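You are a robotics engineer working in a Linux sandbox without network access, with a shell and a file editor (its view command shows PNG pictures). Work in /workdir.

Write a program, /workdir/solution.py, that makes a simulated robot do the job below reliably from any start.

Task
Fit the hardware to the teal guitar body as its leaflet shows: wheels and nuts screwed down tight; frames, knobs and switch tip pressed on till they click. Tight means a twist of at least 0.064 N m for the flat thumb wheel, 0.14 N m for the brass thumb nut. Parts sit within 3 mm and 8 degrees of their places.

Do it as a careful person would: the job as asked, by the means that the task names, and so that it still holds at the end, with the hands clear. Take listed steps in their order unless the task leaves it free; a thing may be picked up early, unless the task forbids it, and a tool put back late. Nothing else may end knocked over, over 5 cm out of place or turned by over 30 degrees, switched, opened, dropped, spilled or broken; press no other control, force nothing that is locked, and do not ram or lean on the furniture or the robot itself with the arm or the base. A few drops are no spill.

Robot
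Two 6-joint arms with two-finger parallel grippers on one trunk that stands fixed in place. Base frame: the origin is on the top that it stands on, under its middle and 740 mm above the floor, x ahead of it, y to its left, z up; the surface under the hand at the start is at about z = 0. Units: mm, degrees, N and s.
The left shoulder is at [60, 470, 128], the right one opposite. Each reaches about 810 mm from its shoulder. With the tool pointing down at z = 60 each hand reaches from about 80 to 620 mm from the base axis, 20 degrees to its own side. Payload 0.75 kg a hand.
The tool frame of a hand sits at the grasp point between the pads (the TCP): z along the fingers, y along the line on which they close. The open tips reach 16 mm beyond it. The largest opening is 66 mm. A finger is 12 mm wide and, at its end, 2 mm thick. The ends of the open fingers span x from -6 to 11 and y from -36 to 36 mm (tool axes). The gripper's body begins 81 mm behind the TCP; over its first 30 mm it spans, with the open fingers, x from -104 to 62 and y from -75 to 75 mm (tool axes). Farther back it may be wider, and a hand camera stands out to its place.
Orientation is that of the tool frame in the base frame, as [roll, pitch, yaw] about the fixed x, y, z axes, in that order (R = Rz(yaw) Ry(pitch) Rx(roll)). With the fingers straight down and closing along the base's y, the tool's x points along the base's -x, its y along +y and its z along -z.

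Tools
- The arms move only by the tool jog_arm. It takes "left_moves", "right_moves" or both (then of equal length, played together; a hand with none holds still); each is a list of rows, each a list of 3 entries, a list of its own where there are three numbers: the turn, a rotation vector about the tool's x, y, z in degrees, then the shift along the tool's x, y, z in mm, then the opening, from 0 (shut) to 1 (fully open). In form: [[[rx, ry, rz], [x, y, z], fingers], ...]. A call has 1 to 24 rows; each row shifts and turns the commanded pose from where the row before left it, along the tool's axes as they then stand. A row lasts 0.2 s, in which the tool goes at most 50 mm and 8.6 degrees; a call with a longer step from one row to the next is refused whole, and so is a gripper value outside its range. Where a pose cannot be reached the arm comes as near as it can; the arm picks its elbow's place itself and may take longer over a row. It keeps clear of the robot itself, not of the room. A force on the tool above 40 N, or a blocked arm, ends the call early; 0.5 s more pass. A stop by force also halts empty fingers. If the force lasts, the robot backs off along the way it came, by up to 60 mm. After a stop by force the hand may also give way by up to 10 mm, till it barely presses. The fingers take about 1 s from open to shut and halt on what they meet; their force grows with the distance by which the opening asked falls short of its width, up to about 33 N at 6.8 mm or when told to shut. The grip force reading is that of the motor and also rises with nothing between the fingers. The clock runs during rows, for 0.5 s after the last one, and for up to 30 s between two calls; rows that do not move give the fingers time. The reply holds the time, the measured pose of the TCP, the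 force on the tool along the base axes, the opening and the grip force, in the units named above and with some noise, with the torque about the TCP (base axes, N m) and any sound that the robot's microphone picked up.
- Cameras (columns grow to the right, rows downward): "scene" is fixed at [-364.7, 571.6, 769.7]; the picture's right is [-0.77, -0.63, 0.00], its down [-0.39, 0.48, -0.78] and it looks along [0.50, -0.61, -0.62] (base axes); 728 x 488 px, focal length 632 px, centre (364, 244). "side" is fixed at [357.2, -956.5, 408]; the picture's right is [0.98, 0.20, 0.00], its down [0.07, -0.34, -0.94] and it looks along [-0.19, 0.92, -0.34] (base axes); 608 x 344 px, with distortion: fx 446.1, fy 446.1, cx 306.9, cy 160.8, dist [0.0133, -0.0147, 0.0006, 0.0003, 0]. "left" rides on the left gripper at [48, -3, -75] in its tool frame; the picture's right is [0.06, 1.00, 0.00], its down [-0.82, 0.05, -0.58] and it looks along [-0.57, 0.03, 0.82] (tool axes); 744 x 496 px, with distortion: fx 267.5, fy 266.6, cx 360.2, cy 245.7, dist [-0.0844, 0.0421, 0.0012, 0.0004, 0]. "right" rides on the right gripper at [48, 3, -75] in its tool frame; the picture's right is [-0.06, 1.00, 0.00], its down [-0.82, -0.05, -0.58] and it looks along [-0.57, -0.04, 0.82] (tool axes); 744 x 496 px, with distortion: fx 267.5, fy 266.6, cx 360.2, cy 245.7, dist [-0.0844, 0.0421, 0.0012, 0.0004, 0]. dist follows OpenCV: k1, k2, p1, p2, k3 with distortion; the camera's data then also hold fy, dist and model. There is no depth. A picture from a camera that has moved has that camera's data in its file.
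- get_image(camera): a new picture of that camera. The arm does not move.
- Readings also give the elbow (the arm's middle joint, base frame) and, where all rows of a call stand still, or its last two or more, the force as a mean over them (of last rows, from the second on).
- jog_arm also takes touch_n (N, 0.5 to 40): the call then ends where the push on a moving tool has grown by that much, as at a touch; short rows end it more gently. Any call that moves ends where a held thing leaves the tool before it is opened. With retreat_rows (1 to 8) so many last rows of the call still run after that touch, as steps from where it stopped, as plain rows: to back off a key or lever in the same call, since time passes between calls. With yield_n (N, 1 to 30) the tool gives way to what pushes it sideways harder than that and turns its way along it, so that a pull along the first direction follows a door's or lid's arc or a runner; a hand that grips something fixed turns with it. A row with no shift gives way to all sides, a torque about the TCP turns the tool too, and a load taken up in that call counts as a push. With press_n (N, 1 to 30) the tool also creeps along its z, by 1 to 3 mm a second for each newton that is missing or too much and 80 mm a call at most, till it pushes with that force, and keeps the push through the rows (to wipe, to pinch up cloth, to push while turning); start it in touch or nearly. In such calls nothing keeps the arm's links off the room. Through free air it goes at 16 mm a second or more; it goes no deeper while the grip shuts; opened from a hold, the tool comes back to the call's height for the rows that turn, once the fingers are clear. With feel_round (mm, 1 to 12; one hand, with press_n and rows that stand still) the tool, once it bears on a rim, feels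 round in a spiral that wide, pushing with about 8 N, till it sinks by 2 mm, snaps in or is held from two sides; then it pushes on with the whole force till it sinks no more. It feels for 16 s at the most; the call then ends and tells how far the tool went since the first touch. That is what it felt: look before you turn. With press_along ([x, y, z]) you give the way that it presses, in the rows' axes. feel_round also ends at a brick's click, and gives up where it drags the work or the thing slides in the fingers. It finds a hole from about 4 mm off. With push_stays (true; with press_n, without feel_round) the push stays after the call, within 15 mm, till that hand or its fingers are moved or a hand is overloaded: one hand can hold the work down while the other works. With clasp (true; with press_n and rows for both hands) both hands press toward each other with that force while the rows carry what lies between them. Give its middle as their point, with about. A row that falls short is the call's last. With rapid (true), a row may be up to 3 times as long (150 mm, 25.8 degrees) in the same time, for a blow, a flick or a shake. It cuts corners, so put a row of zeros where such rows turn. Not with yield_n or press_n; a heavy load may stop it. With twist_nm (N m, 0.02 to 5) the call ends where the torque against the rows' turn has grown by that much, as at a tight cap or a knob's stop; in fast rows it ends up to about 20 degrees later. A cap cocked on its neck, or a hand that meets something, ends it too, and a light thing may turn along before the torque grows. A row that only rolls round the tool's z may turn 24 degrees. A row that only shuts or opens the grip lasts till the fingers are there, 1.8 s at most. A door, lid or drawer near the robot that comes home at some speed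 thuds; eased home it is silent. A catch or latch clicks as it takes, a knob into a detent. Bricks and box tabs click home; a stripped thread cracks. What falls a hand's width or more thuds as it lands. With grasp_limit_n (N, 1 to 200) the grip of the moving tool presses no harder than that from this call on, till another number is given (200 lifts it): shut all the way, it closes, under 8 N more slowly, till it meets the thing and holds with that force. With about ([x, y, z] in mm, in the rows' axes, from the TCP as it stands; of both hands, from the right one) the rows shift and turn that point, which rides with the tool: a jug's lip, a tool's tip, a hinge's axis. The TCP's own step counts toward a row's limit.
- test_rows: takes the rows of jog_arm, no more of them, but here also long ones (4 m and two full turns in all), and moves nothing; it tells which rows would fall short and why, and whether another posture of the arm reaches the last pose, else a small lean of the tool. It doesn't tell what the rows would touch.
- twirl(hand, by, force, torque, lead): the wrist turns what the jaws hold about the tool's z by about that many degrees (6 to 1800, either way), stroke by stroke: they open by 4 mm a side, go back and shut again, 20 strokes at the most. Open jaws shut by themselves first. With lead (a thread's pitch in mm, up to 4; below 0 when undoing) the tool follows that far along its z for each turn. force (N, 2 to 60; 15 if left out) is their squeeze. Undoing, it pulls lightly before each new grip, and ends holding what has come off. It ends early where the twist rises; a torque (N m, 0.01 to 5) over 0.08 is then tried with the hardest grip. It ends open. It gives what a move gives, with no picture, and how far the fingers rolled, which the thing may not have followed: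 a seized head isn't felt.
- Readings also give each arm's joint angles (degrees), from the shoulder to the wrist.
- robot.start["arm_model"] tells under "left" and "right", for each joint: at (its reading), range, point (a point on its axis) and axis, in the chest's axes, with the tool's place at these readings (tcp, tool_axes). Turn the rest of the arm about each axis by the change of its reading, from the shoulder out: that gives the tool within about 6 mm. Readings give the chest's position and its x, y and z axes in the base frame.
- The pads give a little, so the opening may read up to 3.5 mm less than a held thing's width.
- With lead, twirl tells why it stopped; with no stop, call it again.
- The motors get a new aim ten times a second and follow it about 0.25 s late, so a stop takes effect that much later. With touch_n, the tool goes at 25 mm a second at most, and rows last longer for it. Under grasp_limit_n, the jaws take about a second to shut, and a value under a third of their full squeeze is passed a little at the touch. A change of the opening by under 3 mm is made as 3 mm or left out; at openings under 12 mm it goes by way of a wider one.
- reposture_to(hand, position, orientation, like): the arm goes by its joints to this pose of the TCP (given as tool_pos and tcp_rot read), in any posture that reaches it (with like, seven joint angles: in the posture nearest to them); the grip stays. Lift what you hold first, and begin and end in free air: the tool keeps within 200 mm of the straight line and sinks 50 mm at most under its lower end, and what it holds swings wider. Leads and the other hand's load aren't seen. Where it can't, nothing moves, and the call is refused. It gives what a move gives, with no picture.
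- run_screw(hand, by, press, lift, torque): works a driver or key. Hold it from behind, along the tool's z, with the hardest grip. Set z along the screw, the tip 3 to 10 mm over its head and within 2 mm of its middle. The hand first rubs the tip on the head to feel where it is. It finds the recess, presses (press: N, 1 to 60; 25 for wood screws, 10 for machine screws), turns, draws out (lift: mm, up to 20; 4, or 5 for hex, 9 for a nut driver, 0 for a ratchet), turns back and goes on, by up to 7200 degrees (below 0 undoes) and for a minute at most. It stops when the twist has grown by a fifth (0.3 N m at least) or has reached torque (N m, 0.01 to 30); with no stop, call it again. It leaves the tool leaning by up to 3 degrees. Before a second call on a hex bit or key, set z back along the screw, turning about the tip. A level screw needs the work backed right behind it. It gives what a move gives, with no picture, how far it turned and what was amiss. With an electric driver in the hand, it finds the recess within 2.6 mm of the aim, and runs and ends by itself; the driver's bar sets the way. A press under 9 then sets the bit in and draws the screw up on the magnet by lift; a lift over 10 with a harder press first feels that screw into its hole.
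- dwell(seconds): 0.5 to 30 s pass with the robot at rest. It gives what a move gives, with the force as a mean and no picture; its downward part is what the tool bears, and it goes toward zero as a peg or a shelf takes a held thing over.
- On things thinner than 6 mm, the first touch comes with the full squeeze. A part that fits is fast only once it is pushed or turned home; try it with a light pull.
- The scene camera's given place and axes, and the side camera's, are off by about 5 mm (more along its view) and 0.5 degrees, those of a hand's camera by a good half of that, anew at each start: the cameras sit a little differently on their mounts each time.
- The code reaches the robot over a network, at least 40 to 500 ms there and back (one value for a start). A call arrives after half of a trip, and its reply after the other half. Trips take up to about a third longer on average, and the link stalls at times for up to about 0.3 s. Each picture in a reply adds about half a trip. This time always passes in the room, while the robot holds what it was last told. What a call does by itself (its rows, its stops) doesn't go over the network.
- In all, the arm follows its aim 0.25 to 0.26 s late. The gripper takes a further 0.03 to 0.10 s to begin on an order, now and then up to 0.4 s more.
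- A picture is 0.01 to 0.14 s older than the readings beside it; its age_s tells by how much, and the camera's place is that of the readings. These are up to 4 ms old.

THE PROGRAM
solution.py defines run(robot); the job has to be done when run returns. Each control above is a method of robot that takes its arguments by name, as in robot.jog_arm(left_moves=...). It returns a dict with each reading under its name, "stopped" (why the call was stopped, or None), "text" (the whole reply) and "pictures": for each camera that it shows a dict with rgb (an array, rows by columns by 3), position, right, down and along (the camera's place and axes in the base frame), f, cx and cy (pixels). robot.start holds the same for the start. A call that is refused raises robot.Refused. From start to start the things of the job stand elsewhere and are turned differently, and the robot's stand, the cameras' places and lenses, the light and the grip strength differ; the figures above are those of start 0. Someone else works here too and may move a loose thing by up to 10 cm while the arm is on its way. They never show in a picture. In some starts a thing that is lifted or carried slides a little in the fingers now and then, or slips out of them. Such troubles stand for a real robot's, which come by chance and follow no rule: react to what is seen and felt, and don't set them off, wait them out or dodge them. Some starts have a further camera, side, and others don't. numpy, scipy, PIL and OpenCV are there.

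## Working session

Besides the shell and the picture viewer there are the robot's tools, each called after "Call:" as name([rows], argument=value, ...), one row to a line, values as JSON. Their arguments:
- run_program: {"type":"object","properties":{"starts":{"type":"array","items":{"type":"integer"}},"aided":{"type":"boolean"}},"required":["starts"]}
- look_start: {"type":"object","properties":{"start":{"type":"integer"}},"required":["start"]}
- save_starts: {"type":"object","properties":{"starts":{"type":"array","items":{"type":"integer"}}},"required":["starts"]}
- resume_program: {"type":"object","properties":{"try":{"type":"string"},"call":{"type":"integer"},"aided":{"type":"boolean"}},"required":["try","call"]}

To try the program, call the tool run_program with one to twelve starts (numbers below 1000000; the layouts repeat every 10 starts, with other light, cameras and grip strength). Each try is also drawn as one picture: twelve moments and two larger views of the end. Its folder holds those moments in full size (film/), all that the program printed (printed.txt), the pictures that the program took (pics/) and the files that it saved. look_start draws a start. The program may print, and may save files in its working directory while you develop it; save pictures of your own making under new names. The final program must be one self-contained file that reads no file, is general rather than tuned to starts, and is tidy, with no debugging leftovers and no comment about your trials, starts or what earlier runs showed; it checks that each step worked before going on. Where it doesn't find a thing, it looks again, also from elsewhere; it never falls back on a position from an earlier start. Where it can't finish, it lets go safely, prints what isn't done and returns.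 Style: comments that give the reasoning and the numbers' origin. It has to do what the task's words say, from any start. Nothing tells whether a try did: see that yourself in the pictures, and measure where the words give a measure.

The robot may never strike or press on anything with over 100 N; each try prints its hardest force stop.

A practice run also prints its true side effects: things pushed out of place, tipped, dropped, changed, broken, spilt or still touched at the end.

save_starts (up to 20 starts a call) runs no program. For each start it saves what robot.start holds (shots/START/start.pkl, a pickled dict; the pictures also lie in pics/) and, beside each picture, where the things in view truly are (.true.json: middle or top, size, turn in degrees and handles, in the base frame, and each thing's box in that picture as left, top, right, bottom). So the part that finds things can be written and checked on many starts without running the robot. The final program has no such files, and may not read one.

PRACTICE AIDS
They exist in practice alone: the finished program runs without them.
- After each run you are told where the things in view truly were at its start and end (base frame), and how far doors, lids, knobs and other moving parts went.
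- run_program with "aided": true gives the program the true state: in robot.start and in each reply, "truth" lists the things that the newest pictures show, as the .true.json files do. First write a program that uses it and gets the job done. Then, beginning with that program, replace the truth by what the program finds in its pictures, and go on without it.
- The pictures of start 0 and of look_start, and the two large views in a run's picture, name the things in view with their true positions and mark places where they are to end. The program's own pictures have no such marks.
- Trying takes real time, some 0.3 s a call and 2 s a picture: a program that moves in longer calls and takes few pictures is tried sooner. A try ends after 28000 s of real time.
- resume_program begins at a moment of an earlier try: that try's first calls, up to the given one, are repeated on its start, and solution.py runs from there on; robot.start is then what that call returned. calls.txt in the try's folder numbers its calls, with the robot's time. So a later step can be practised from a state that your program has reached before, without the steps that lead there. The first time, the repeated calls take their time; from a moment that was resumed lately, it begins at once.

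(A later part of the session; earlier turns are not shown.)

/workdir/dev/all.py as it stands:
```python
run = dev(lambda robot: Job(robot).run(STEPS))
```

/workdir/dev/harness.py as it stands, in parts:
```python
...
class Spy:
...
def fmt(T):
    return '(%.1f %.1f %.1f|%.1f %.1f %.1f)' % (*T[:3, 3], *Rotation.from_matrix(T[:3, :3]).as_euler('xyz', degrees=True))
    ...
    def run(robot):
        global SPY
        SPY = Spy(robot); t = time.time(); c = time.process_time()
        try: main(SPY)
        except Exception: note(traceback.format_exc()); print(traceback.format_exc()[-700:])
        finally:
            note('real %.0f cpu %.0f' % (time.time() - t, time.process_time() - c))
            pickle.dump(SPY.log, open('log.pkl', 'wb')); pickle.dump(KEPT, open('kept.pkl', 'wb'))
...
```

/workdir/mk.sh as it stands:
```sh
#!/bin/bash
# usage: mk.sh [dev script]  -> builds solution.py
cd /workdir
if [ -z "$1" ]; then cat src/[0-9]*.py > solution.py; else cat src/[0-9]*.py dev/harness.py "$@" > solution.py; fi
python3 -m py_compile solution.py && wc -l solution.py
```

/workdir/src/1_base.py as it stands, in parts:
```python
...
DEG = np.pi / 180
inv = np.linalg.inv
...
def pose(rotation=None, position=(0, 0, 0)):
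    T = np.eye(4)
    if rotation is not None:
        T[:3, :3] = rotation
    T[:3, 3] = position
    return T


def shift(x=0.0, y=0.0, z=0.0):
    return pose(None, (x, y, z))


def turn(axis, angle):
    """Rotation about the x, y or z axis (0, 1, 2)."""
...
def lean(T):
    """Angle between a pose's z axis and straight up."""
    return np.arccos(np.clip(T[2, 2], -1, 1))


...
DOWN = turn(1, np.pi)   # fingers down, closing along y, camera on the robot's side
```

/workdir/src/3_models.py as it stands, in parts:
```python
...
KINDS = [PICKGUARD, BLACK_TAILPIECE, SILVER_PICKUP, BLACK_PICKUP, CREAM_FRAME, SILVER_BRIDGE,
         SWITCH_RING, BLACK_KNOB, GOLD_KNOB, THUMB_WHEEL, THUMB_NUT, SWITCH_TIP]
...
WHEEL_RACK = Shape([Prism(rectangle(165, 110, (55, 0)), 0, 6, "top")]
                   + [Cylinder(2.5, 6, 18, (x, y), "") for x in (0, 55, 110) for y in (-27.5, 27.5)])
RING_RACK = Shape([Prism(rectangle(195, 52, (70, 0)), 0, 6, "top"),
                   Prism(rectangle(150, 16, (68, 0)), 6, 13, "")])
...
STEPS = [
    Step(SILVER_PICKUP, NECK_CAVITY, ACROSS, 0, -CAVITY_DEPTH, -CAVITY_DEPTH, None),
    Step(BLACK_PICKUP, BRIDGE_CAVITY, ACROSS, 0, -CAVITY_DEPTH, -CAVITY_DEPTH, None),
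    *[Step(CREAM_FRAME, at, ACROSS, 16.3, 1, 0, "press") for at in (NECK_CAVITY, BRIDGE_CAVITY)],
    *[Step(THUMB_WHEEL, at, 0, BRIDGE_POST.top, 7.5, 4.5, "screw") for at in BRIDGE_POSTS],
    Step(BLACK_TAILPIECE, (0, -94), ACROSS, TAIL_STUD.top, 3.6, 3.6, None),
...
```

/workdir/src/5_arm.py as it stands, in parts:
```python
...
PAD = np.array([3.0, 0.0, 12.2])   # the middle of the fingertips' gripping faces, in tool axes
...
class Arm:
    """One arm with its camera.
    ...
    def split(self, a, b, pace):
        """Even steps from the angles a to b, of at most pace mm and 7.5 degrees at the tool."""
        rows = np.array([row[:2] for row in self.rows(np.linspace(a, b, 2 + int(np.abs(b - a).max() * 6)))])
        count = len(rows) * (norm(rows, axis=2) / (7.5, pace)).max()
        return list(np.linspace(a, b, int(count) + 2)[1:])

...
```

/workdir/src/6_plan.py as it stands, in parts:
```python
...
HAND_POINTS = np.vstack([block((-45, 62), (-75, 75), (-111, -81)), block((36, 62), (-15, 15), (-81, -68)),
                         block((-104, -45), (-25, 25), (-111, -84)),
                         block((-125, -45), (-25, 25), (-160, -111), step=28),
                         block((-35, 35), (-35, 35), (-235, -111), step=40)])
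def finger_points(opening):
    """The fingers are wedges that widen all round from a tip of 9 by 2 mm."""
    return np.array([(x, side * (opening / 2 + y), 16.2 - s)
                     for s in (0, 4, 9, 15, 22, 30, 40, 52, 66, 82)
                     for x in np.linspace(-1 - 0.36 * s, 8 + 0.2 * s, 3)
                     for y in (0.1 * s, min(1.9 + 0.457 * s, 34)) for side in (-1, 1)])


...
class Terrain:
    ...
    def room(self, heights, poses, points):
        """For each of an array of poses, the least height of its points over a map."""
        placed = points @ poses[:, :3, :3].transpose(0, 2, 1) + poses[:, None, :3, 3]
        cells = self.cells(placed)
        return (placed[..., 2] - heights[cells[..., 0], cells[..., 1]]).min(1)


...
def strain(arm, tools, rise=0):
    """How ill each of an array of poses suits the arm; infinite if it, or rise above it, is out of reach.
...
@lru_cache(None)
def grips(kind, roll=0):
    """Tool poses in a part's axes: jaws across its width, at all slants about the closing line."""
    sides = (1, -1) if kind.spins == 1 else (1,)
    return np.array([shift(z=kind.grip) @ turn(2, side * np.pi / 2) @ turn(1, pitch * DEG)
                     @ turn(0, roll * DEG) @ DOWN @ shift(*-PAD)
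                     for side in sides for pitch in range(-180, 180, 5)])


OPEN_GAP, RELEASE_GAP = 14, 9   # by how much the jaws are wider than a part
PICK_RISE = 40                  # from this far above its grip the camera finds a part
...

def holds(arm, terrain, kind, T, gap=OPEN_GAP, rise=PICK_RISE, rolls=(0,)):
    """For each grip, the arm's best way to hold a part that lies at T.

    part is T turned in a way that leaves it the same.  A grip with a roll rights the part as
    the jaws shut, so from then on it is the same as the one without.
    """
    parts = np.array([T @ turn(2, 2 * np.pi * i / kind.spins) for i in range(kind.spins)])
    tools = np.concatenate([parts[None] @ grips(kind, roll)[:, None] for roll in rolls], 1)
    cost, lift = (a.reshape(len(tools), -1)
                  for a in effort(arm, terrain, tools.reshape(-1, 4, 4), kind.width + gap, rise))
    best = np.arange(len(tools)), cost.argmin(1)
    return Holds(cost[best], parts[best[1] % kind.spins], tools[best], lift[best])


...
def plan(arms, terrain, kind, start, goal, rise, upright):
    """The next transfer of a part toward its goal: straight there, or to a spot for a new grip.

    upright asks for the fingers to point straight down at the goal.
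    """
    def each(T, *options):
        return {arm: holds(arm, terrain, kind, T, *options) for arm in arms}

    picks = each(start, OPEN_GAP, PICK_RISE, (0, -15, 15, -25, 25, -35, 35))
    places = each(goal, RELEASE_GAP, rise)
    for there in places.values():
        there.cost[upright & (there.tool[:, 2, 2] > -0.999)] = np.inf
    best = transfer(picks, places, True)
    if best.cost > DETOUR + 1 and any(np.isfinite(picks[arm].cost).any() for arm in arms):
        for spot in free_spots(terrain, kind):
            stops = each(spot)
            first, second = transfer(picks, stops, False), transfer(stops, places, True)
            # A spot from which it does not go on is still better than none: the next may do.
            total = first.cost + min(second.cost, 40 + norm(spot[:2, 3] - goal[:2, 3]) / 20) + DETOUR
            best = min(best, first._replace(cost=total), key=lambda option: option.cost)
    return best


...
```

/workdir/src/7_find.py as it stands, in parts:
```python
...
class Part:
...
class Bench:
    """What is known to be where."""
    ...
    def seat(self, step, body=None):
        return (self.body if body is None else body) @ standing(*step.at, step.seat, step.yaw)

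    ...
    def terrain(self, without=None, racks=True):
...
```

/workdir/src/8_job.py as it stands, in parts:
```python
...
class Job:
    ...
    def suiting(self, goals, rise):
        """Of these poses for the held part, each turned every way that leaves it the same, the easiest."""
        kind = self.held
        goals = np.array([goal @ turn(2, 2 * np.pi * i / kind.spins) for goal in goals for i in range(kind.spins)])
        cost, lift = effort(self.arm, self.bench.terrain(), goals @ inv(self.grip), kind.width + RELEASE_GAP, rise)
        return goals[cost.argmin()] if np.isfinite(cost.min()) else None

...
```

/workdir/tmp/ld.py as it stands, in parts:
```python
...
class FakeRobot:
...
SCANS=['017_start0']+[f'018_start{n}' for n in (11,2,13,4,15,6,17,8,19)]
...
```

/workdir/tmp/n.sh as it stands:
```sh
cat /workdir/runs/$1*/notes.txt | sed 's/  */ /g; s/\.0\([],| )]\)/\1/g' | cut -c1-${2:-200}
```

```bash
cd /workdir; cat > tmp/t8.py <<'E'
exec(open('tmp/ld.py').read())
def one(run):
    cv2.setNumThreads(1)
    B,cal=pickle.load(open(glob.glob(f'runs/{run}*/cal.pkl')[0],'rb')); arms=[]
    for side,off,m in cal: a=Arm(FakeRobot(0),side); a.offsets=off; a.mount=m; arms.append(a)
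    b=Bench(arms,B); card,parts,racks=pickle.load(open(f'tmp/bench_{run}.pkl','rb')); b.card,b.card_margin=card,10
    K={k.name:k for k in KINDS}; b.loose=[Part(K[n],p) for n,p in parts]; b.racks=dict(zip((WHEEL_RACK,RING_RACK),racks)); s=run[4:]+':'; t=time.time()
    for p in b.loose:
        if 'black knob'==p.kind.name: p.pose[2,3]=0
    for step in STEPS:
        s+=' '+''.join(w[0] for w in step.kind.name.split()).upper()[:2]+step.kind.name[-1]
        for k in range(4):
            way,part=min(((plan(arms,b.terrain(without=p),step.kind,p.pose,b.seat(step),step.entry-step.seat+32,step.finish=='screw'),p) for p in b.loose if p.kind is step.kind),key=lambda o:o[0].cost)
            sl=lambda T:np.arccos(-T[2,2])/DEG
            s+=f'{way.arm.side[0]}{way.cost:.0f}'
            a,c=sl(way.pick),sl(way.goal@inv(way.start)@way.pick)
            if max(a,c)>17: s+=f'({a:.0f},{c:.0f})'
            if way.final or not np.isfinite(way.cost): break
            s+='>[%.0f,%.0f%s]'%(*way.goal[:2,3],'L' if lean(way.goal)>1 else ''); part.pose=way.goal
        b.loose.remove(part); b.done.append(step)
    return s+f' {time.time()-t:.0f}s'
if __name__=='__main__':
    from multiprocessing import Pool
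    print('\n'.join(Pool(2).map(one,SCANS)))
E
time python3 tmp/t8.py
```

```text
start0: SPpl2(25,25) BPpl2(20,20) PFel1 PFel3(20,20) TWlr0 TWlr0 Ter0 Ber0 TNtr0 TNtr0 SRgl0 Pdl0 STpr11>[261,-415L]r7(42,51) BKbr0 BKbr1 GKbr0 GKbr0 6s
start11: SPpl0 BPpl2(20,20) PFel1 PFel4(20,20) TWlr0 TWlr0 Ter0 Ber3 TNtr3 TNtr4(20,20)>[210,-420]r0 SRgl0 Pdl0 STpr11>[210,-290L]r7(38,55) BKbr0 BKbr0 GKbr0 GKbr2(25,25) 13s
start2: SPpl0 BPpl2(20,20) PFel1 PFer5(25,25) TWlr0 TWlr0 Ter0 Ber2(25,25) TNtr0 TNtr0 SRgl0 Pdl0 STpr8(34,58) BKbr0 BKbr0 GKbr0 GKbr0 4s
start13: SPpl0 BPpl3(20,20) PFel1 PFel4(21,20) TWlr0 TWlr0 Ter0 Ber4(18,18) TNtr0 TNtr0 SRgl0 Pdl0 STpr13(10,25)>[261,-415L]r7(42,51) BKbr4(35,35) BKbr4(35,35) GKbr0 GKbr1 7s
start4: SPpl0 BPpl2(20,20) PFel1 PFel3(20,20) TWlr0 TWlr0 Ter0 Ber0 TNtr0 TNtr0 SRgl0 Pdl0 STpr7(38,55) BKbr0 BKbr0 GKbr0 GKbr1(20,20) 4s
start15: SPpl0 BPpl2(20,20) PFel1 PFel4(20,20) TWlr0 TWlr0 Ter0 Ber3 TNtr0(3,35) TNtr5>[510,-360]r0 SRgl0 Pdl0 STpr12(14,38)>[270,-350L]r7(38,55) BKbr0 BKbr0 GKbr0 GKbr0 11s
start6: SPpl0 BPpl4(20,20) PFel3(20,20) PFer8(35,35) TWlr0 TWlr0 Ter0 Belinf(180,180) TNtr0 TNtr3 SRgl0 Pdl51>[270,180]l51>[270,180]l51>[270,180]l51>[270,180] STpl12(15,21)>[280,360L]l7(38,55) BKbr0 BKbr3(30,30) GKbr0 GKbr0 8s
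start17: SPpl0 BPpl14(45,45) PFel1 PFel3 TWlr0 TWlr0 Ter0 Ber0 TNtr0 TNtr3 SRgl0 Pdl0 STpr11>[201,-425L]r7(34,58) BKbr0 BKbr0 GKbr0 GKbr0 7s
start8: SPpl4(21,21) BPpl4(25,25) PFel1 PFel3(20,20) TWlr0 TWlr0 Ter0 Ber0 TNtr0 TNtr0 SRgl0 Pdl0 STpr15(18,18)>[270,-350L]r7(38,55) BKbr0 BKbr1(20,20) GKbr1 GKbr6(40,40) 8s
start19: SPpl3 BPpl4(30,30) PFel1 PFel3(20,20) TWlr0 TWlr0 Ter1 Ber0 TNtr0 TNtr0 SRgl0 Pdl0 STpr13(46,45) BKbr0 BKbr0 GKbr0 GKbr0 4s/workdir/tmp/t8.py:14: RuntimeWarning: invalid value encountered in arccos
  sl=lambda T:np.arccos(-T[2,2])/DEG

real	0m38.553s
user	1m11.719s
sys	0m0.908s
```

```bash
cd /workdir; sed -i 's/places = each(goal, RELEASE_GAP, rise)/places = each(goal, SHUT_GAP, rise)/; s/^OPEN_GAP, RELEASE_GAP = 14, 9   # by how much the jaws are wider than a part/# By how much the jaws are wider than a part: to take it, to let it go, and at the least.\nOPEN_GAP, RELEASE_GAP, SHUT_GAP = 14, 9, 3/' src/6_plan.py; sed -i 's/kind.width + RELEASE_GAP, rise)/kind.width + SHUT_GAP, rise)/' src/8_job.py
cat > tmp/t9.py <<'E'
exec(open('tmp/ld.py').read())
run='018_start6'
B,cal=pickle.load(open(glob.glob(f'runs/{run}*/cal.pkl')[0],'rb')); arms=[]
for side,off,m in cal: a=Arm(FakeRobot(0),side); a.offsets=off; a.mount=m; arms.append(a)
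b=Bench(arms,B); card,parts,racks=pickle.load(open(f'tmp/bench_{run}.pkl','rb')); b.card,b.card_margin=card,10
K={k.name:k for k in KINDS}; b.loose=[Part(K[n],p) for n,p in parts]
for p in b.loose: print(p.kind.name,fmt(p.pose))
p=[p for p in b.loose if p.kind.name=='bridge'][0]; ter=b.terrain(without=p); arm=arms[1]
for roll in (0,-15,15,-25,25):
  for sp in (0,np.pi):
    T=p.pose@turn(2,sp)@grips(p.kind,roll); st=strain(arm,T,40); ok=np.isfinite(st)&(T[:,2,2]<-.53)
    if ok.any(): print(roll,sp,np.arange(-180,180,5)[ok],ter.room(ter.near,T[ok],finger_points(28)),ter.room(ter.wide,T[ok],HAND_POINTS))
E
python3 tmp/t9.py
```

```text
pickguard (418.1 323.8 14.0|0.2 -0.0 -26.0)
tailpiece (319.4 -276.5 -0.6|0.2 0.3 78.9)
silver pickup (231.6 362.9 -0.9|-0.0 0.2 90.3)
black pickup (571.4 320.7 0.0|-0.3 -0.2 12.5)
pickup frame (115.3 104.7 -0.6|-0.1 -0.2 49.6)
pickup frame (71.7 228.5 -0.5|-0.0 -0.0 130.1)
bridge (89.3 -129.1 -1.0|-0.0 -0.2 155.8)
switch ring (371.2 229.7 14.1|-0.0 -0.0 0.0)
black knob (25.9 -321.9 -0.1|-0.1 0.0 -0.0)
black knob (263.4 -361.1 0.0|-0.1 0.0 -0.0)
gold knob (281.4 -451.4 0.0|-0.1 -0.0 0.0)
gold knob (153.9 -230.6 0.1|0.0 -0.1 0.0)
thumb wheel (358.4 -354.7 12.0|-0.0 0.0 -0.0)
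thumb wheel (413.7 -347.1 12.0|-0.1 0.0 -0.0)
thumb nut (513.2 -299.7 0.1|-0.0 -0.0 0.0)
thumb nut (551.5 -427.3 -0.0|0.0 0.0 0.0)
switch tip (160.5 96.6 12.3|89.9 0.0 -36.0)
-15 0 [-55 -50 -45 -40] [-3.19 -3.48 -3.7  -3.85] [-43.9  -35.88 -27.86 -19.9 ]
15 3.141592653589793 [20 25 30 35 40 45 50 55] [-3.38 -3.44 -3.43 -3.35 -3.2  -2.99 -2.71 -2.38] [ 13.85   7.63   1.07  -5.77 -12.84 -20.09 -31.17 -49.03]
-25 0 [-50  -5   0   5  10  15  20  25  30  35  40  45  50] [-5.   -5.25 -4.86 -5.17 -5.4  -5.54 -5.6  -5.58 -5.47 -5.28 -5.01 -4.65 -4.22] [-58.94  11.3   16.59  16.86  16.73  16.2   21.38  16.8   10.96   4.95  -4.89 -16.29 -27.95]
25 3.141592653589793 [-50 -45 -40 -35 -30 -25 -20 -15 -10  -5   0   5  10  15  20  25  30  35  40  45  50] [-4.99 -5.36 -5.65 -5.85 -5.97 -6.   -5.94 -5.8  -5.57 -5.26 -4.86 -5.16 -5.39 -5.54 -5.6  -5.58 -5.47 -5.28 -5.01 -4.66 -4.23] [-22.03 -15.16  -8.25  -1.36   5.45  12.14  17.61  17.98  17.93  15.89  16.58  12.24   7.5    2.41  -2.96  -8.59 -14.43 -26.54 -40.77 -54.96 -69.01]
```

```bash
cd /workdir; python3 - <<'E'
p='src/6_plan.py'; s=open(p).read()
s=s.replace('''def grips(kind, roll=0):''','''def grips(kind):''').replace('''@ turn(1, pitch * DEG)
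                     @ turn(0, roll * DEG) @ DOWN @ shift(*-PAD)
''','''@ turn(1, pitch * DEG)
                     @ DOWN @ shift(*-PAD)
''')
s=s.replace("rise=PICK_RISE, rolls=(0,)):","rise=PICK_RISE):").replace('''    part is T turned in a way that leaves it the same.  A grip with a roll rights the part as
    the jaws shut, so from then on it is the same as the one without.
''','''    part is T turned in a way that leaves it the same.
''').replace("    tools = np.concatenate([parts[None] @ grips(kind, roll)[:, None] for roll in rolls], 1)\n","    tools = parts[None] @ grips(kind)[:, None]\n").replace("parts[best[1] % kind.spins]","parts[best[1]]")
s=s.replace("    picks = each(start, OPEN_GAP, PICK_RISE, (0, -15, 15, -25, 25, -35, 35))\n    places = each(goal, SHUT_GAP, rise)","    picks, places = each(start), each(goal, SHUT_GAP, rise)")
open(p,'w').write(s)
E
./mk.sh dev/all.py
```

```text
1876 solution.py
```

Call:
run_program(starts=[0,4], aided=true)

```text
start 0: the program ran to its end; ended at 1402 s after 902 calls; force stops 1, the hardest at 40 N; side effects: kit tip is still touched; picture: runs/019_start0/film.png
truly, at the start (base frame, mm): silver pickup middle [85.0, 195.0, 17.0], turned 68.0 degrees; black pickup middle [299.0, 231.0, 17.0], turned -29.0 degrees; silver bridge middle [535.0, -346.0, 7.0], turned 93.0 degrees; black tailpiece middle [77.0, -309.0, 6.0], turned -106.0 degrees; black switch ring middle [432.0, 236.0, 16.0], turned -91.0 degrees; white pickguard middle [432.0, 341.0, 16.0], turned -91.0 degrees; cream pickup frame middle [195.0, 278.0, 5.0], turned -61.0 degrees; cream pickup frame middle [315.0, 328.0, 5.0], turned -68.0 degrees; flat thumb wheel middle [363.0, -298.0, 15.0], turned -94.0 degrees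; brass thumb nut middle [266.0, -422.0, 6.0], turned -98.0 degrees; flat thumb wheel middle [418.0, -302.0, 15.0], turned -94.0 degrees; brass thumb nut middle [332.0, -426.0, 12.0], turned 137.0 degrees; gold guitar knob middle [191.0, -454.0, 8.0], turned -104.0 degrees; gold guitar knob middle [245.0, -258.0, 8.0], turned -179.0 degrees; black guitar knob middle [138.0, -103.0, 8.0], turned 57.0 degrees; black guitar knob middle [520.0, -270.0, 8.0], turned 73.0 degrees
truly, at the end (base frame, mm): silver pickup middle [340.0, 28.0, 41.0], turned -90.0 degrees; black pickup middle [339.0, -58.0, 41.0], turned 90.0 degrees; silver bridge middle [340.0, -104.0, 57.0], turned 90.0 degrees; black tailpiece middle [340.0, -152.0, 51.0], turned -91.0 degrees; black switch ring middle [430.0, 97.0, 44.0], turned -91.0 degrees; white pickguard middle [264.0, 42.0, 51.0], turned -91.0 degrees; cream pickup frame middle [339.0, -58.0, 48.0], turned 90.0 degrees; cream pickup frame middle [340.0, 28.0, 47.0], turned -90.0 degrees; flat thumb wheel middle [362.0, -300.0, 15.0], turned -94.0 degrees; brass thumb nut middle [380.0, -152.0, 63.0], turned -99.0 degrees; flat thumb wheel middle [303.0, -104.0, 49.0], turned -55.0 degrees; brass thumb nut middle [298.0, -152.0, 63.0], turned 150.0 degrees; gold guitar knob middle [191.0, -454.0, 8.0], turned -104.0 degrees; gold guitar knob middle [245.0, -258.0, 8.0], turned -179.0 degrees; black guitar knob middle [138.0, -103.0, 8.0], turned 57.0 degrees; black guitar knob middle [520.0, -270.0, 8.0], turned 73.0 degrees
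Traceback (most recent call last):
  File "solution.py", line 1856, in run
    try: main(SPY)
         ~~~~^^^^^
  File "solution.py", line 1876, in <lambda>
    run = dev(lambda robot: Job(robot).run(STEPS))
                            ~~~~~~~~~~~~~~^^^^^^^
  File "solution.py", line 1796, in run
    self.do(step)
    ~~~~~~~^^^^^^
  File "solution.py", line 1786, in do
    self.put_down()
    ~~~~~~~~~~~~~^^
  File "solution.py", line 1609, in put_down
    raise Trouble("there is no place to put it down")
<run_path>.Trouble: there is no place to put it down

start 4: the program ran to its end; ended at 1463 s after 1049 calls; force stops 0; side effects: none; picture: runs/019_start4/film.png
truly, at the start (base frame, mm): silver pickup middle [112.0, 203.0, 17.0], turned 78.0 degrees; black pickup middle [263.0, 373.0, 17.0], turned -59.0 degrees; silver bridge middle [294.0, -290.0, 7.0], turned -63.0 degrees; black tailpiece middle [552.0, -360.0, 6.0], turned 5.0 degrees; black switch ring middle [479.0, 267.0, 16.0], turned -116.0 degrees; white pickguard middle [524.0, 362.0, 16.0], turned -116.0 degrees; cream pickup frame middle [354.0, 309.0, 5.0], turned 6.0 degrees; cream pickup frame middle [218.0, 280.0, 5.0], turned 65.0 degrees; flat thumb wheel middle [381.0, -333.0, 15.0], turned -91.0 degrees; brass thumb nut middle [206.0, -387.0, 6.0], turned 111.0 degrees; flat thumb wheel middle [436.0, -333.0, 15.0], turned -91.0 degrees; brass thumb nut middle [437.0, -433.0, 12.0], turned 139.0 degrees; gold guitar knob middle [118.0, -204.0, 8.0], turned 89.0 degrees; gold guitar knob middle [45.0, -307.0, 8.0], turned 28.0 degrees; black guitar knob middle [312.0, -416.0, 8.0], turned 13.0 degrees; black guitar knob middle [152.0, -317.0, 8.0], turned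 23.0 degrees
truly, at the end (base frame, mm): silver pickup middle [340.0, 27.0, 41.0], turned -91.0 degrees; black pickup middle [338.0, -60.0, 41.0], turned 89.0 degrees; silver bridge middle [338.0, -105.0, 57.0], turned -90.0 degrees; black tailpiece middle [338.0, -154.0, 51.0], turned 89.0 degrees; black switch ring middle [456.0, 277.0, 8.0], turned -90.0 degrees; white pickguard middle [264.0, 41.0, 51.0], turned -91.0 degrees; cream pickup frame middle [338.0, -59.0, 48.0], turned -91.0 degrees; cream pickup frame middle [339.0, 27.0, 47.0], turned 89.0 degrees; flat thumb wheel middle [301.0, -105.0, 49.0], turned -53.0 degrees; brass thumb nut middle [297.0, -153.0, 63.0], turned 94.0 degrees; flat thumb wheel middle [434.0, -332.0, 15.0], turned -90.0 degrees; brass thumb nut middle [379.0, -154.0, 68.0], turned -4.0 degrees; gold guitar knob middle [249.0, -49.0, 52.0], turned -179.0 degrees; gold guitar knob middle [45.0, -307.0, 8.0], turned 28.0 degrees; black guitar knob middle [254.0, -189.0, 52.0], turned 72.0 degrees; black guitar knob middle [231.0, -143.0, 52.0], turned 25.0 degrees
```

```bash
cd /workdir; tmp/n.sh 019_start0 150 | grep -v -E "cand|survey|mount" | awk '/===== 0/{f=1} f' | sed 's/ yaw [-0-9]* / /; s/tilt 0 //' | head -150
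```

```text
[125] ===== 0 silver pickup 0
[125] plan silver pickup left 2.4 (83.3 190.3 -1.7|-0.4 0.1 67.8) tool (90.3 187.5 35.1|-0.1 24.6 -22.2) True
[128] spot (-0.07 -0.31 -1.39|0.29 -0.00 0.07) z -3.6 0.67 272
[130] spot (0.08 0.09 -0.06|0.11 -0.02 -0.11) z -3.7 0.63 272
[133] at grip [-0.41 -0.19 -0. ]
[134] shut 37.2 [-0.17 -0.21 -0.03]
[138] in hand (0.05 0.08 -0.64|-0.19 -0.18 -0.01) 0.65 249 w 37.2
[138] body (0.18 0.30 -0.85|0.13 0.29 0.04) 0.94 283
[140] in hand (0.06 0.13 -0.61|-0.25 0.05 0.16) 0.64 250 w 37.2
[140] body (0.13 0.02 -0.04|-0.08 0.01 -0.01) 0.95 239
[142] in hand (0.05 0.13 -0.59|-0.24 0.14 0.19) 0.68 250 w 37.2
[142] body (0.07 -0.13 -0.09|0.00 0.01 0.02) 0.95 204
[145] hover [0.04 0.05 2.68]
[146] peck [ 0.45 -0.22 -4.81] [ 0.8 -1.3 1.3]
[149] lowered [ 1.43 -1.36 -19.61] of 17.7 [ 0.4 -3.2 5.9] T[340, 28] tilt 1 z [24, 60]
[153] body (-0.10 0.25 -0.06|-0.03 -0.02 -0.00) 0.98 230
[153] inspect (-0.41 1.85 -1.31|3.52 -0.30 -0.28) 0.81 272 T[340, 28] z [24, 58]
[153] ===== 1 black pickup 0
[153] plan black pickup left 2.2 (298 226.9 -0.5|-0.2 -0.1 151.4) tool (301.3 232.8 37|0.1 19.8 61.5) True
[156] spot (-0.56 0.18 0.33|-0.72 -0.01 -0.11) z -0.5 0.97 272
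[158] spot (0.22 -0.30 -0.08|-0.50 0.01 0.01) z -0.9 0.97 272
[163] at grip [-0.26 -0.41 0.59]
[164] shut 37.2 [-0.14 -0.54 0.1 ]
[168] in hand (0.44 0.01 0.39|0.07 -0.18 -0.19) 0.94 250 w 37.2
[168] body (0.81 0.92 -1.75|0.09 0.31 0.01) 0.95 217
[170] in hand (0.42 0.01 0.43|0.08 -0.15 -0.21) 0.94 250 w 37.2
[170] body (-0.36 -0.14 -0.08|0.01 0.03 0.00) 0.96 227
[172] in hand (0.43 0.01 0.39|0.10 -0.16 -0.21) 0.94 250 w 37.2
[172] body (0.18 0.16 0.34|-0.03 -0.03 -0.00) 0.96 208
[173] TROUBLE the hand met something on its way down
[175] ===== 1 black pickup 1
[177] in hand (0.00 -0.01 0.00|0.04 -0.02 0.05) 0.94 250 w 37.2
[177] body (-0.11 0.06 -1.74|0.06 0.34 -0.00) 0.97 245
[179] in hand (0.00 -0.00 -0.02|-0.08 -0.09 0.01) 0.92 250 w 37.2
[179] body (0.24 -0.05 0.19|0.01 -0.01 0.02) 0.97 205
[181] in hand (0.00 -0.02 0.00|-0.01 -0.02 0.04) 0.93 250 w 37.2
[181] body (-0.04 -0.02 -0.05|0.01 -0.01 0.00) 0.96 220
[184] hover [0.49 0.91 2.98]
[185] peck [ 1.88 -0.18 -0.22] [ 1.7 -2.9 1.5]
[186] < press_n=5 feel_round=3 press_along=[-0.35 -0.01 0.94] the left went: [0, -0.2, -1.7]
[187] felt [ 2.25 -1.02 -19.34] [ 1.89 -0.68 7.19]
[187] lowered [ 0. 0. -19.34] of 17.7 [ 1.89 -0.68 7.19] T[340, -58] z [24, 58]
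[191] body (-0.27 0.16 0.09|-0.01 -0.02 -0.02) 0.95 242
[191] inspect (-0.07 -0.09 -0.57|-0.90 0.14 1.18) 0.92 272 T[340, -58] z [24, 58]
[191] ===== 2 pickup frame 0
[191] plan pickup frame left 1 (314.1 324.4 0.2|-0.2 -0 111.6) tool (316.9 325.5 17.9|0 -0.2 21.6) True
[194] spot (0.29 0.98 -0.16|0.22 0.11 -0.02) z -0.4 0.79 355
[196] spot (-0.29 -0.10 -0.21|0.06 -0.04 0.01) z -0.6 0.84 356
[200] at grip [-0.61 -0.98 0.35]
[201] shut 45.7 [-1.54 -0.61 -0.66]
[204] in hand (0.29 0.04 -0.12|0.21 0.11 0.26) 0.82 320 w 45.7
[204] body (0.94 1.69 -1.08|-0.12 0.13 -0.06) 0.97 133
[204] pickup (0.48 0.17 -0.03|-0.08 0.03 -0.15) 0.82
[206] in hand (0.26 0.03 -0.12|0.08 0.35 0.16) 0.84 318 w 45.7
[206] body (0.00 0.10 0.07|0.02 0.09 0.03) 0.98 135
[206] pickup (0.43 0.14 -0.05|-0.08 0.02 -0.24) 0.81
[208] in hand (0.26 0.05 -0.08|0.18 0.23 0.17) 0.85 319 w 45.7
[208] body (0.07 -0.15 0.13|0.01 -0.18 -0.08) 0.96 108
[208] pickup (0.59 0.21 -0.06|-0.12 0.03 -0.18) 0.82
[211] hover [1.79 0.4 2.95]
[212] peck [ 0.2 0.46 -5.93] [ 1.9 -2.6 2. ]
[214] lowered [ 0.22 -0.35 -14.9 ] of 15.3 [ 1.3 -1.6 8.9] T[340, 28] tilt 2 z [42, 55]
[215] push 10 [-0.06 0.26 -0.73] [ 1.9 -3.75 13.54] 45.7 []
[216] push 14 [-0. 0.34 -0.96] [-0.3 -0.34 16.51] 45.7 []
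[217] < heard: snap
[217] push 18 [-0.33 0.46 -1.75] [ 1.16 -1.49 20.95] 45.9 ['snap']
[218] < heard: pop
[219] < heard: snap
[221] body (-0.08 -0.22 -0.14|-0.05 -0.07 0.07) 0.95 130
[221] pickup (-0.07 0.21 -0.08|0.15 -0.02 0.14) 0.85
[221] inspect (0.51 -0.56 -0.48|-0.36 0.12 -0.19) 0.97 159 T[340, 29] z [42, 51]
[221] ===== 3 pickup frame 0
[221] plan pickup frame left 3.3 (193.7 274.2 -0.2|-0.2 0 118.7) tool (199.7 277.6 16.8|-0 19.8 28.7) True
[223] spot (0.17 0.39 0.25|0.29 0.15 -0.21) z -0.3 0.74 352
[225] spot (0.04 -0.05 -0.17|0.09 -0.03 0.10) z -0.6 0.73 352
[228] at grip [-0.03 -0.31 0.01]
[229] shut 45.7 [-0.26 0.69 0.15]
[233] in hand (-0.06 0.00 -0.56|0.11 0.24 0.18) 0.82 326 w 45.7
[233] body (1.31 1.65 -1.67|0.07 0.33 0.04) 0.99 225
[233] pickup (-0.01 0.36 -0.03|-0.07 -0.01 1.17) 0.92
[235] in hand (-0.04 -0.01 -0.42|-0.04 0.10 0.16) 0.82 328 w 45.7
[235] body (-0.07 0.27 0.06|0.00 -0.03 0.02) 0.96 212
[235] pickup (-0.04 0.35 -0.07|-0.05 -0.00 1.15) 0.8
[237] in hand (-0.03 -0.02 -0.42|-0.26 -0.00 0.10) 0.81 327 w 45.7
[237] body (0.01 -0.24 0.03|-0.03 0.01 -0.01) 0.97 208
[237] pickup (-0.07 0.36 -0.06|-0.05 -0.01 1.06) 0.76
[238] TROUBLE the hand met something on its way down
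[240] ===== 3 pickup frame 1
[242] in hand (-0.04 0.00 -0.14|0.13 0.26 0.05) 0.81 325 w 45.7
[242] body (-0.02 0.12 -1.56|0.04 0.34 0.01) 0.97 229
[242] pickup (-0.06 0.39 -0.04|-0.05 0.00 1.15) 0.96
[244] in hand (-0.01 0.03 -0.05|0.47 0.15 0.10) 0.83 327 w 45.7
[244] body (0.08 -0.11 -0.03|-0.01 -0.03 -0.01) 0.94 212
[244] pickup (-0.03 0.31 -0.07|-0.05 -0.01 1.10) 0.8
[246] in hand (0.00 0.03 0.05|0.03 0.07 -0.02) 0.87 327 w 45.7
[246] body (-0.06 -0.10 -0.00|0.01 0.01 0.02) 0.98 203
[246] pickup (-0.10 0.33 -0.07|-0.04 -0.01 1.22) 0.86
[247] hover [ 1.02 -0.07 2.53]
[248] peck [ 1.08 0.03 -1.85] [ 0.3 -0.8 0.1]
[250] lowered [ 0.36 -1.05 -7.95] of 15.3 [ 0.9 -4.5 2.1] T[339, -58] tilt 1 z [49, 60]
[250] TROUBLE it did not go onto its place
[252] ===== 3 pickup frame 2
[254] in hand (-0.04 -0.03 -0.21|0.11 0.18 0.06) 0.82 326 w 45.7
[254] body (0.06 0.22 -1.58|0.04 0.32 -0.01) 0.99 225
[254] pickup (0.50 0.57 -0.04|-0.06 0.02 -0.40) 0.9
[256] in hand (-0.03 -0.03 -0.08|0.08 0.06 0.04) 0.82 328 w 45.7
[256] body (-0.15 -0.05 -0.05|0.01 0.01 -0.01) 0.97 211
[256] pickup (0.52 0.53 -0.06|-0.06 0.02 -0.34) 0.83
[258] in hand (-0.01 -0.02 -0.05|0.07 -0.02 0.04) 0.8 328 w 45.7
[258] body (0.09 -0.08 0.29|-0.02 -0.03 0.02) 0.98 209
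[258] pickup (0.50 0.54 -0.07|-0.06 0.02 -0.51) 0.79
[261] hover [0.1 1.09 3.53]
[262] peck [ 0.77 -0.86 -0.77] [ 1.1 -2.5 3.2]
[263] < press_n=5 feel_round=3 press_along=[-0.35 -0.01 0.94] the left went: [0, -1.2, -0.4]
[264] felt [ 2.64 -1.85 -14.97] [ 2.88 0.99 12.04]
[265] lowered [ -0.02 -0.69 -14.94] of 15.3 [ 1.8 1.7 13.2] T[340, -59] tilt 1 z [42, 53]
[266] < heard: snap
[266] push 10 [ 0.01 0.29 -0.57] [ 2.13 11.48 23.57] 45.7 ['snap']
[268] < heard: pop
[270] body (-0.10 -0.00 -0.19|0.05 -0.02 -0.04) 0.94 227
[270] pickup (-0.01 0.08 0.01|-0.01 -0.01 -1.25) 0.21
[270] inspect (-0.62 -1.79 -0.63|0.21 -5.06 1.21) 0.8 127 T[338, -61] tilt 7 z [48, 62]
[270] ===== 4 thumb wheel 0
[270] plan thumb wheel right 1 (413.1 -304.9 12.1|0.1 0 0) tool (415.7 -303.4 28.8|0 -0 30) True
[274] spot (0.64 -0.25 0.06|0.05 -0.01 0.00) z 12.1 0.89 70
[276] spot (0.03 -0.30 0.06|0.07 -0.02 0.00) z 12.2 0.93 70
[280] at grip [ 1.06 -0.02 0.47]
[281] shut 17.3 [0.93 0.1 0.26]
[284] in hand (-0.24 -0.07 -0.15|0.02 0.46 -0.01) 0.98 47 w 17.3
[284] body (1.94 -0.60 -0.92|0.12 -0.00 -0.06) 0.97 318
[286] in hand (-0.23 -0.08 -0.17|0.08 0.14 -0.01) 0.94 47 w 17.3
[286] body (-0.09 -0.04 0.06|0.00 -0.01 -0.00) 0.97 279
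[288] in hand (-0.26 -0.15 -0.13|0.01 0.24 -0.01) 0.94 47 w 17.3
[288] body (0.06 -0.06 0.10|0.02 0.01 0.02) 0.94 255
[289] hover [-1.17 0.18 3.02]
[290] peck [ 0.12 0.01 -5.89] [0. 0.2 2.2]
[292] lowered [ -0.08 0.55 -15.59] of 15.7 [-1.7 -1.2 11.4] T[303, -104] z [49, 55]
[293] stroke left 917 tw 0.04 w 16.7 [-3.7 -3.4 11.8] T[303, -104] z [48, 54]
[294] pull [-0.08 -0.04 0.21]
[299] body (0.16 2.15 0.17|-0.35 0.08 -0.01) 0.95 161
[299] regrip [ 0.76 -1.97 -1.7 ] T[303, -104] z [48, 54]
[307] stroke left 598 tw 0.08 w 16.7 [3.8 3.3 7.4] T[303, -104] z [48, 54]
[311] body (-0.08 0.00 -0.10|0.01 0.01 -0.01) 0.94 160
[311] regrip [ 0.22 1.21 -1.47] T[303, -104] z [48, 54]
[317] stroke left 280 tw 0.06 w 16.7 [1.5 3. 7.7] T[303, -104] z [47, 53]
[321] body (-0.27 -0.05 0.11|-0.01 0.01 0.01) 0.95 155
[321] regrip [ 0.24 1.06 -2.25] T[303, -104] z [47, 53]
[327] stroke left 41 tw 0.10 w 16.7 [0.3 1.4 6.8] T[303, -104] z [46, 52]
[347] tight 20 [np.float64(0.09), np.float64(0.09), np.float64(0.13), np.float64(0.15), np.float64(0.13), np.float64(0.11), np.float64(0.14), np.float
[351] body (-0.62 -0.29 -0.03|0.06 -0.18 0.04) 0.98 194
```

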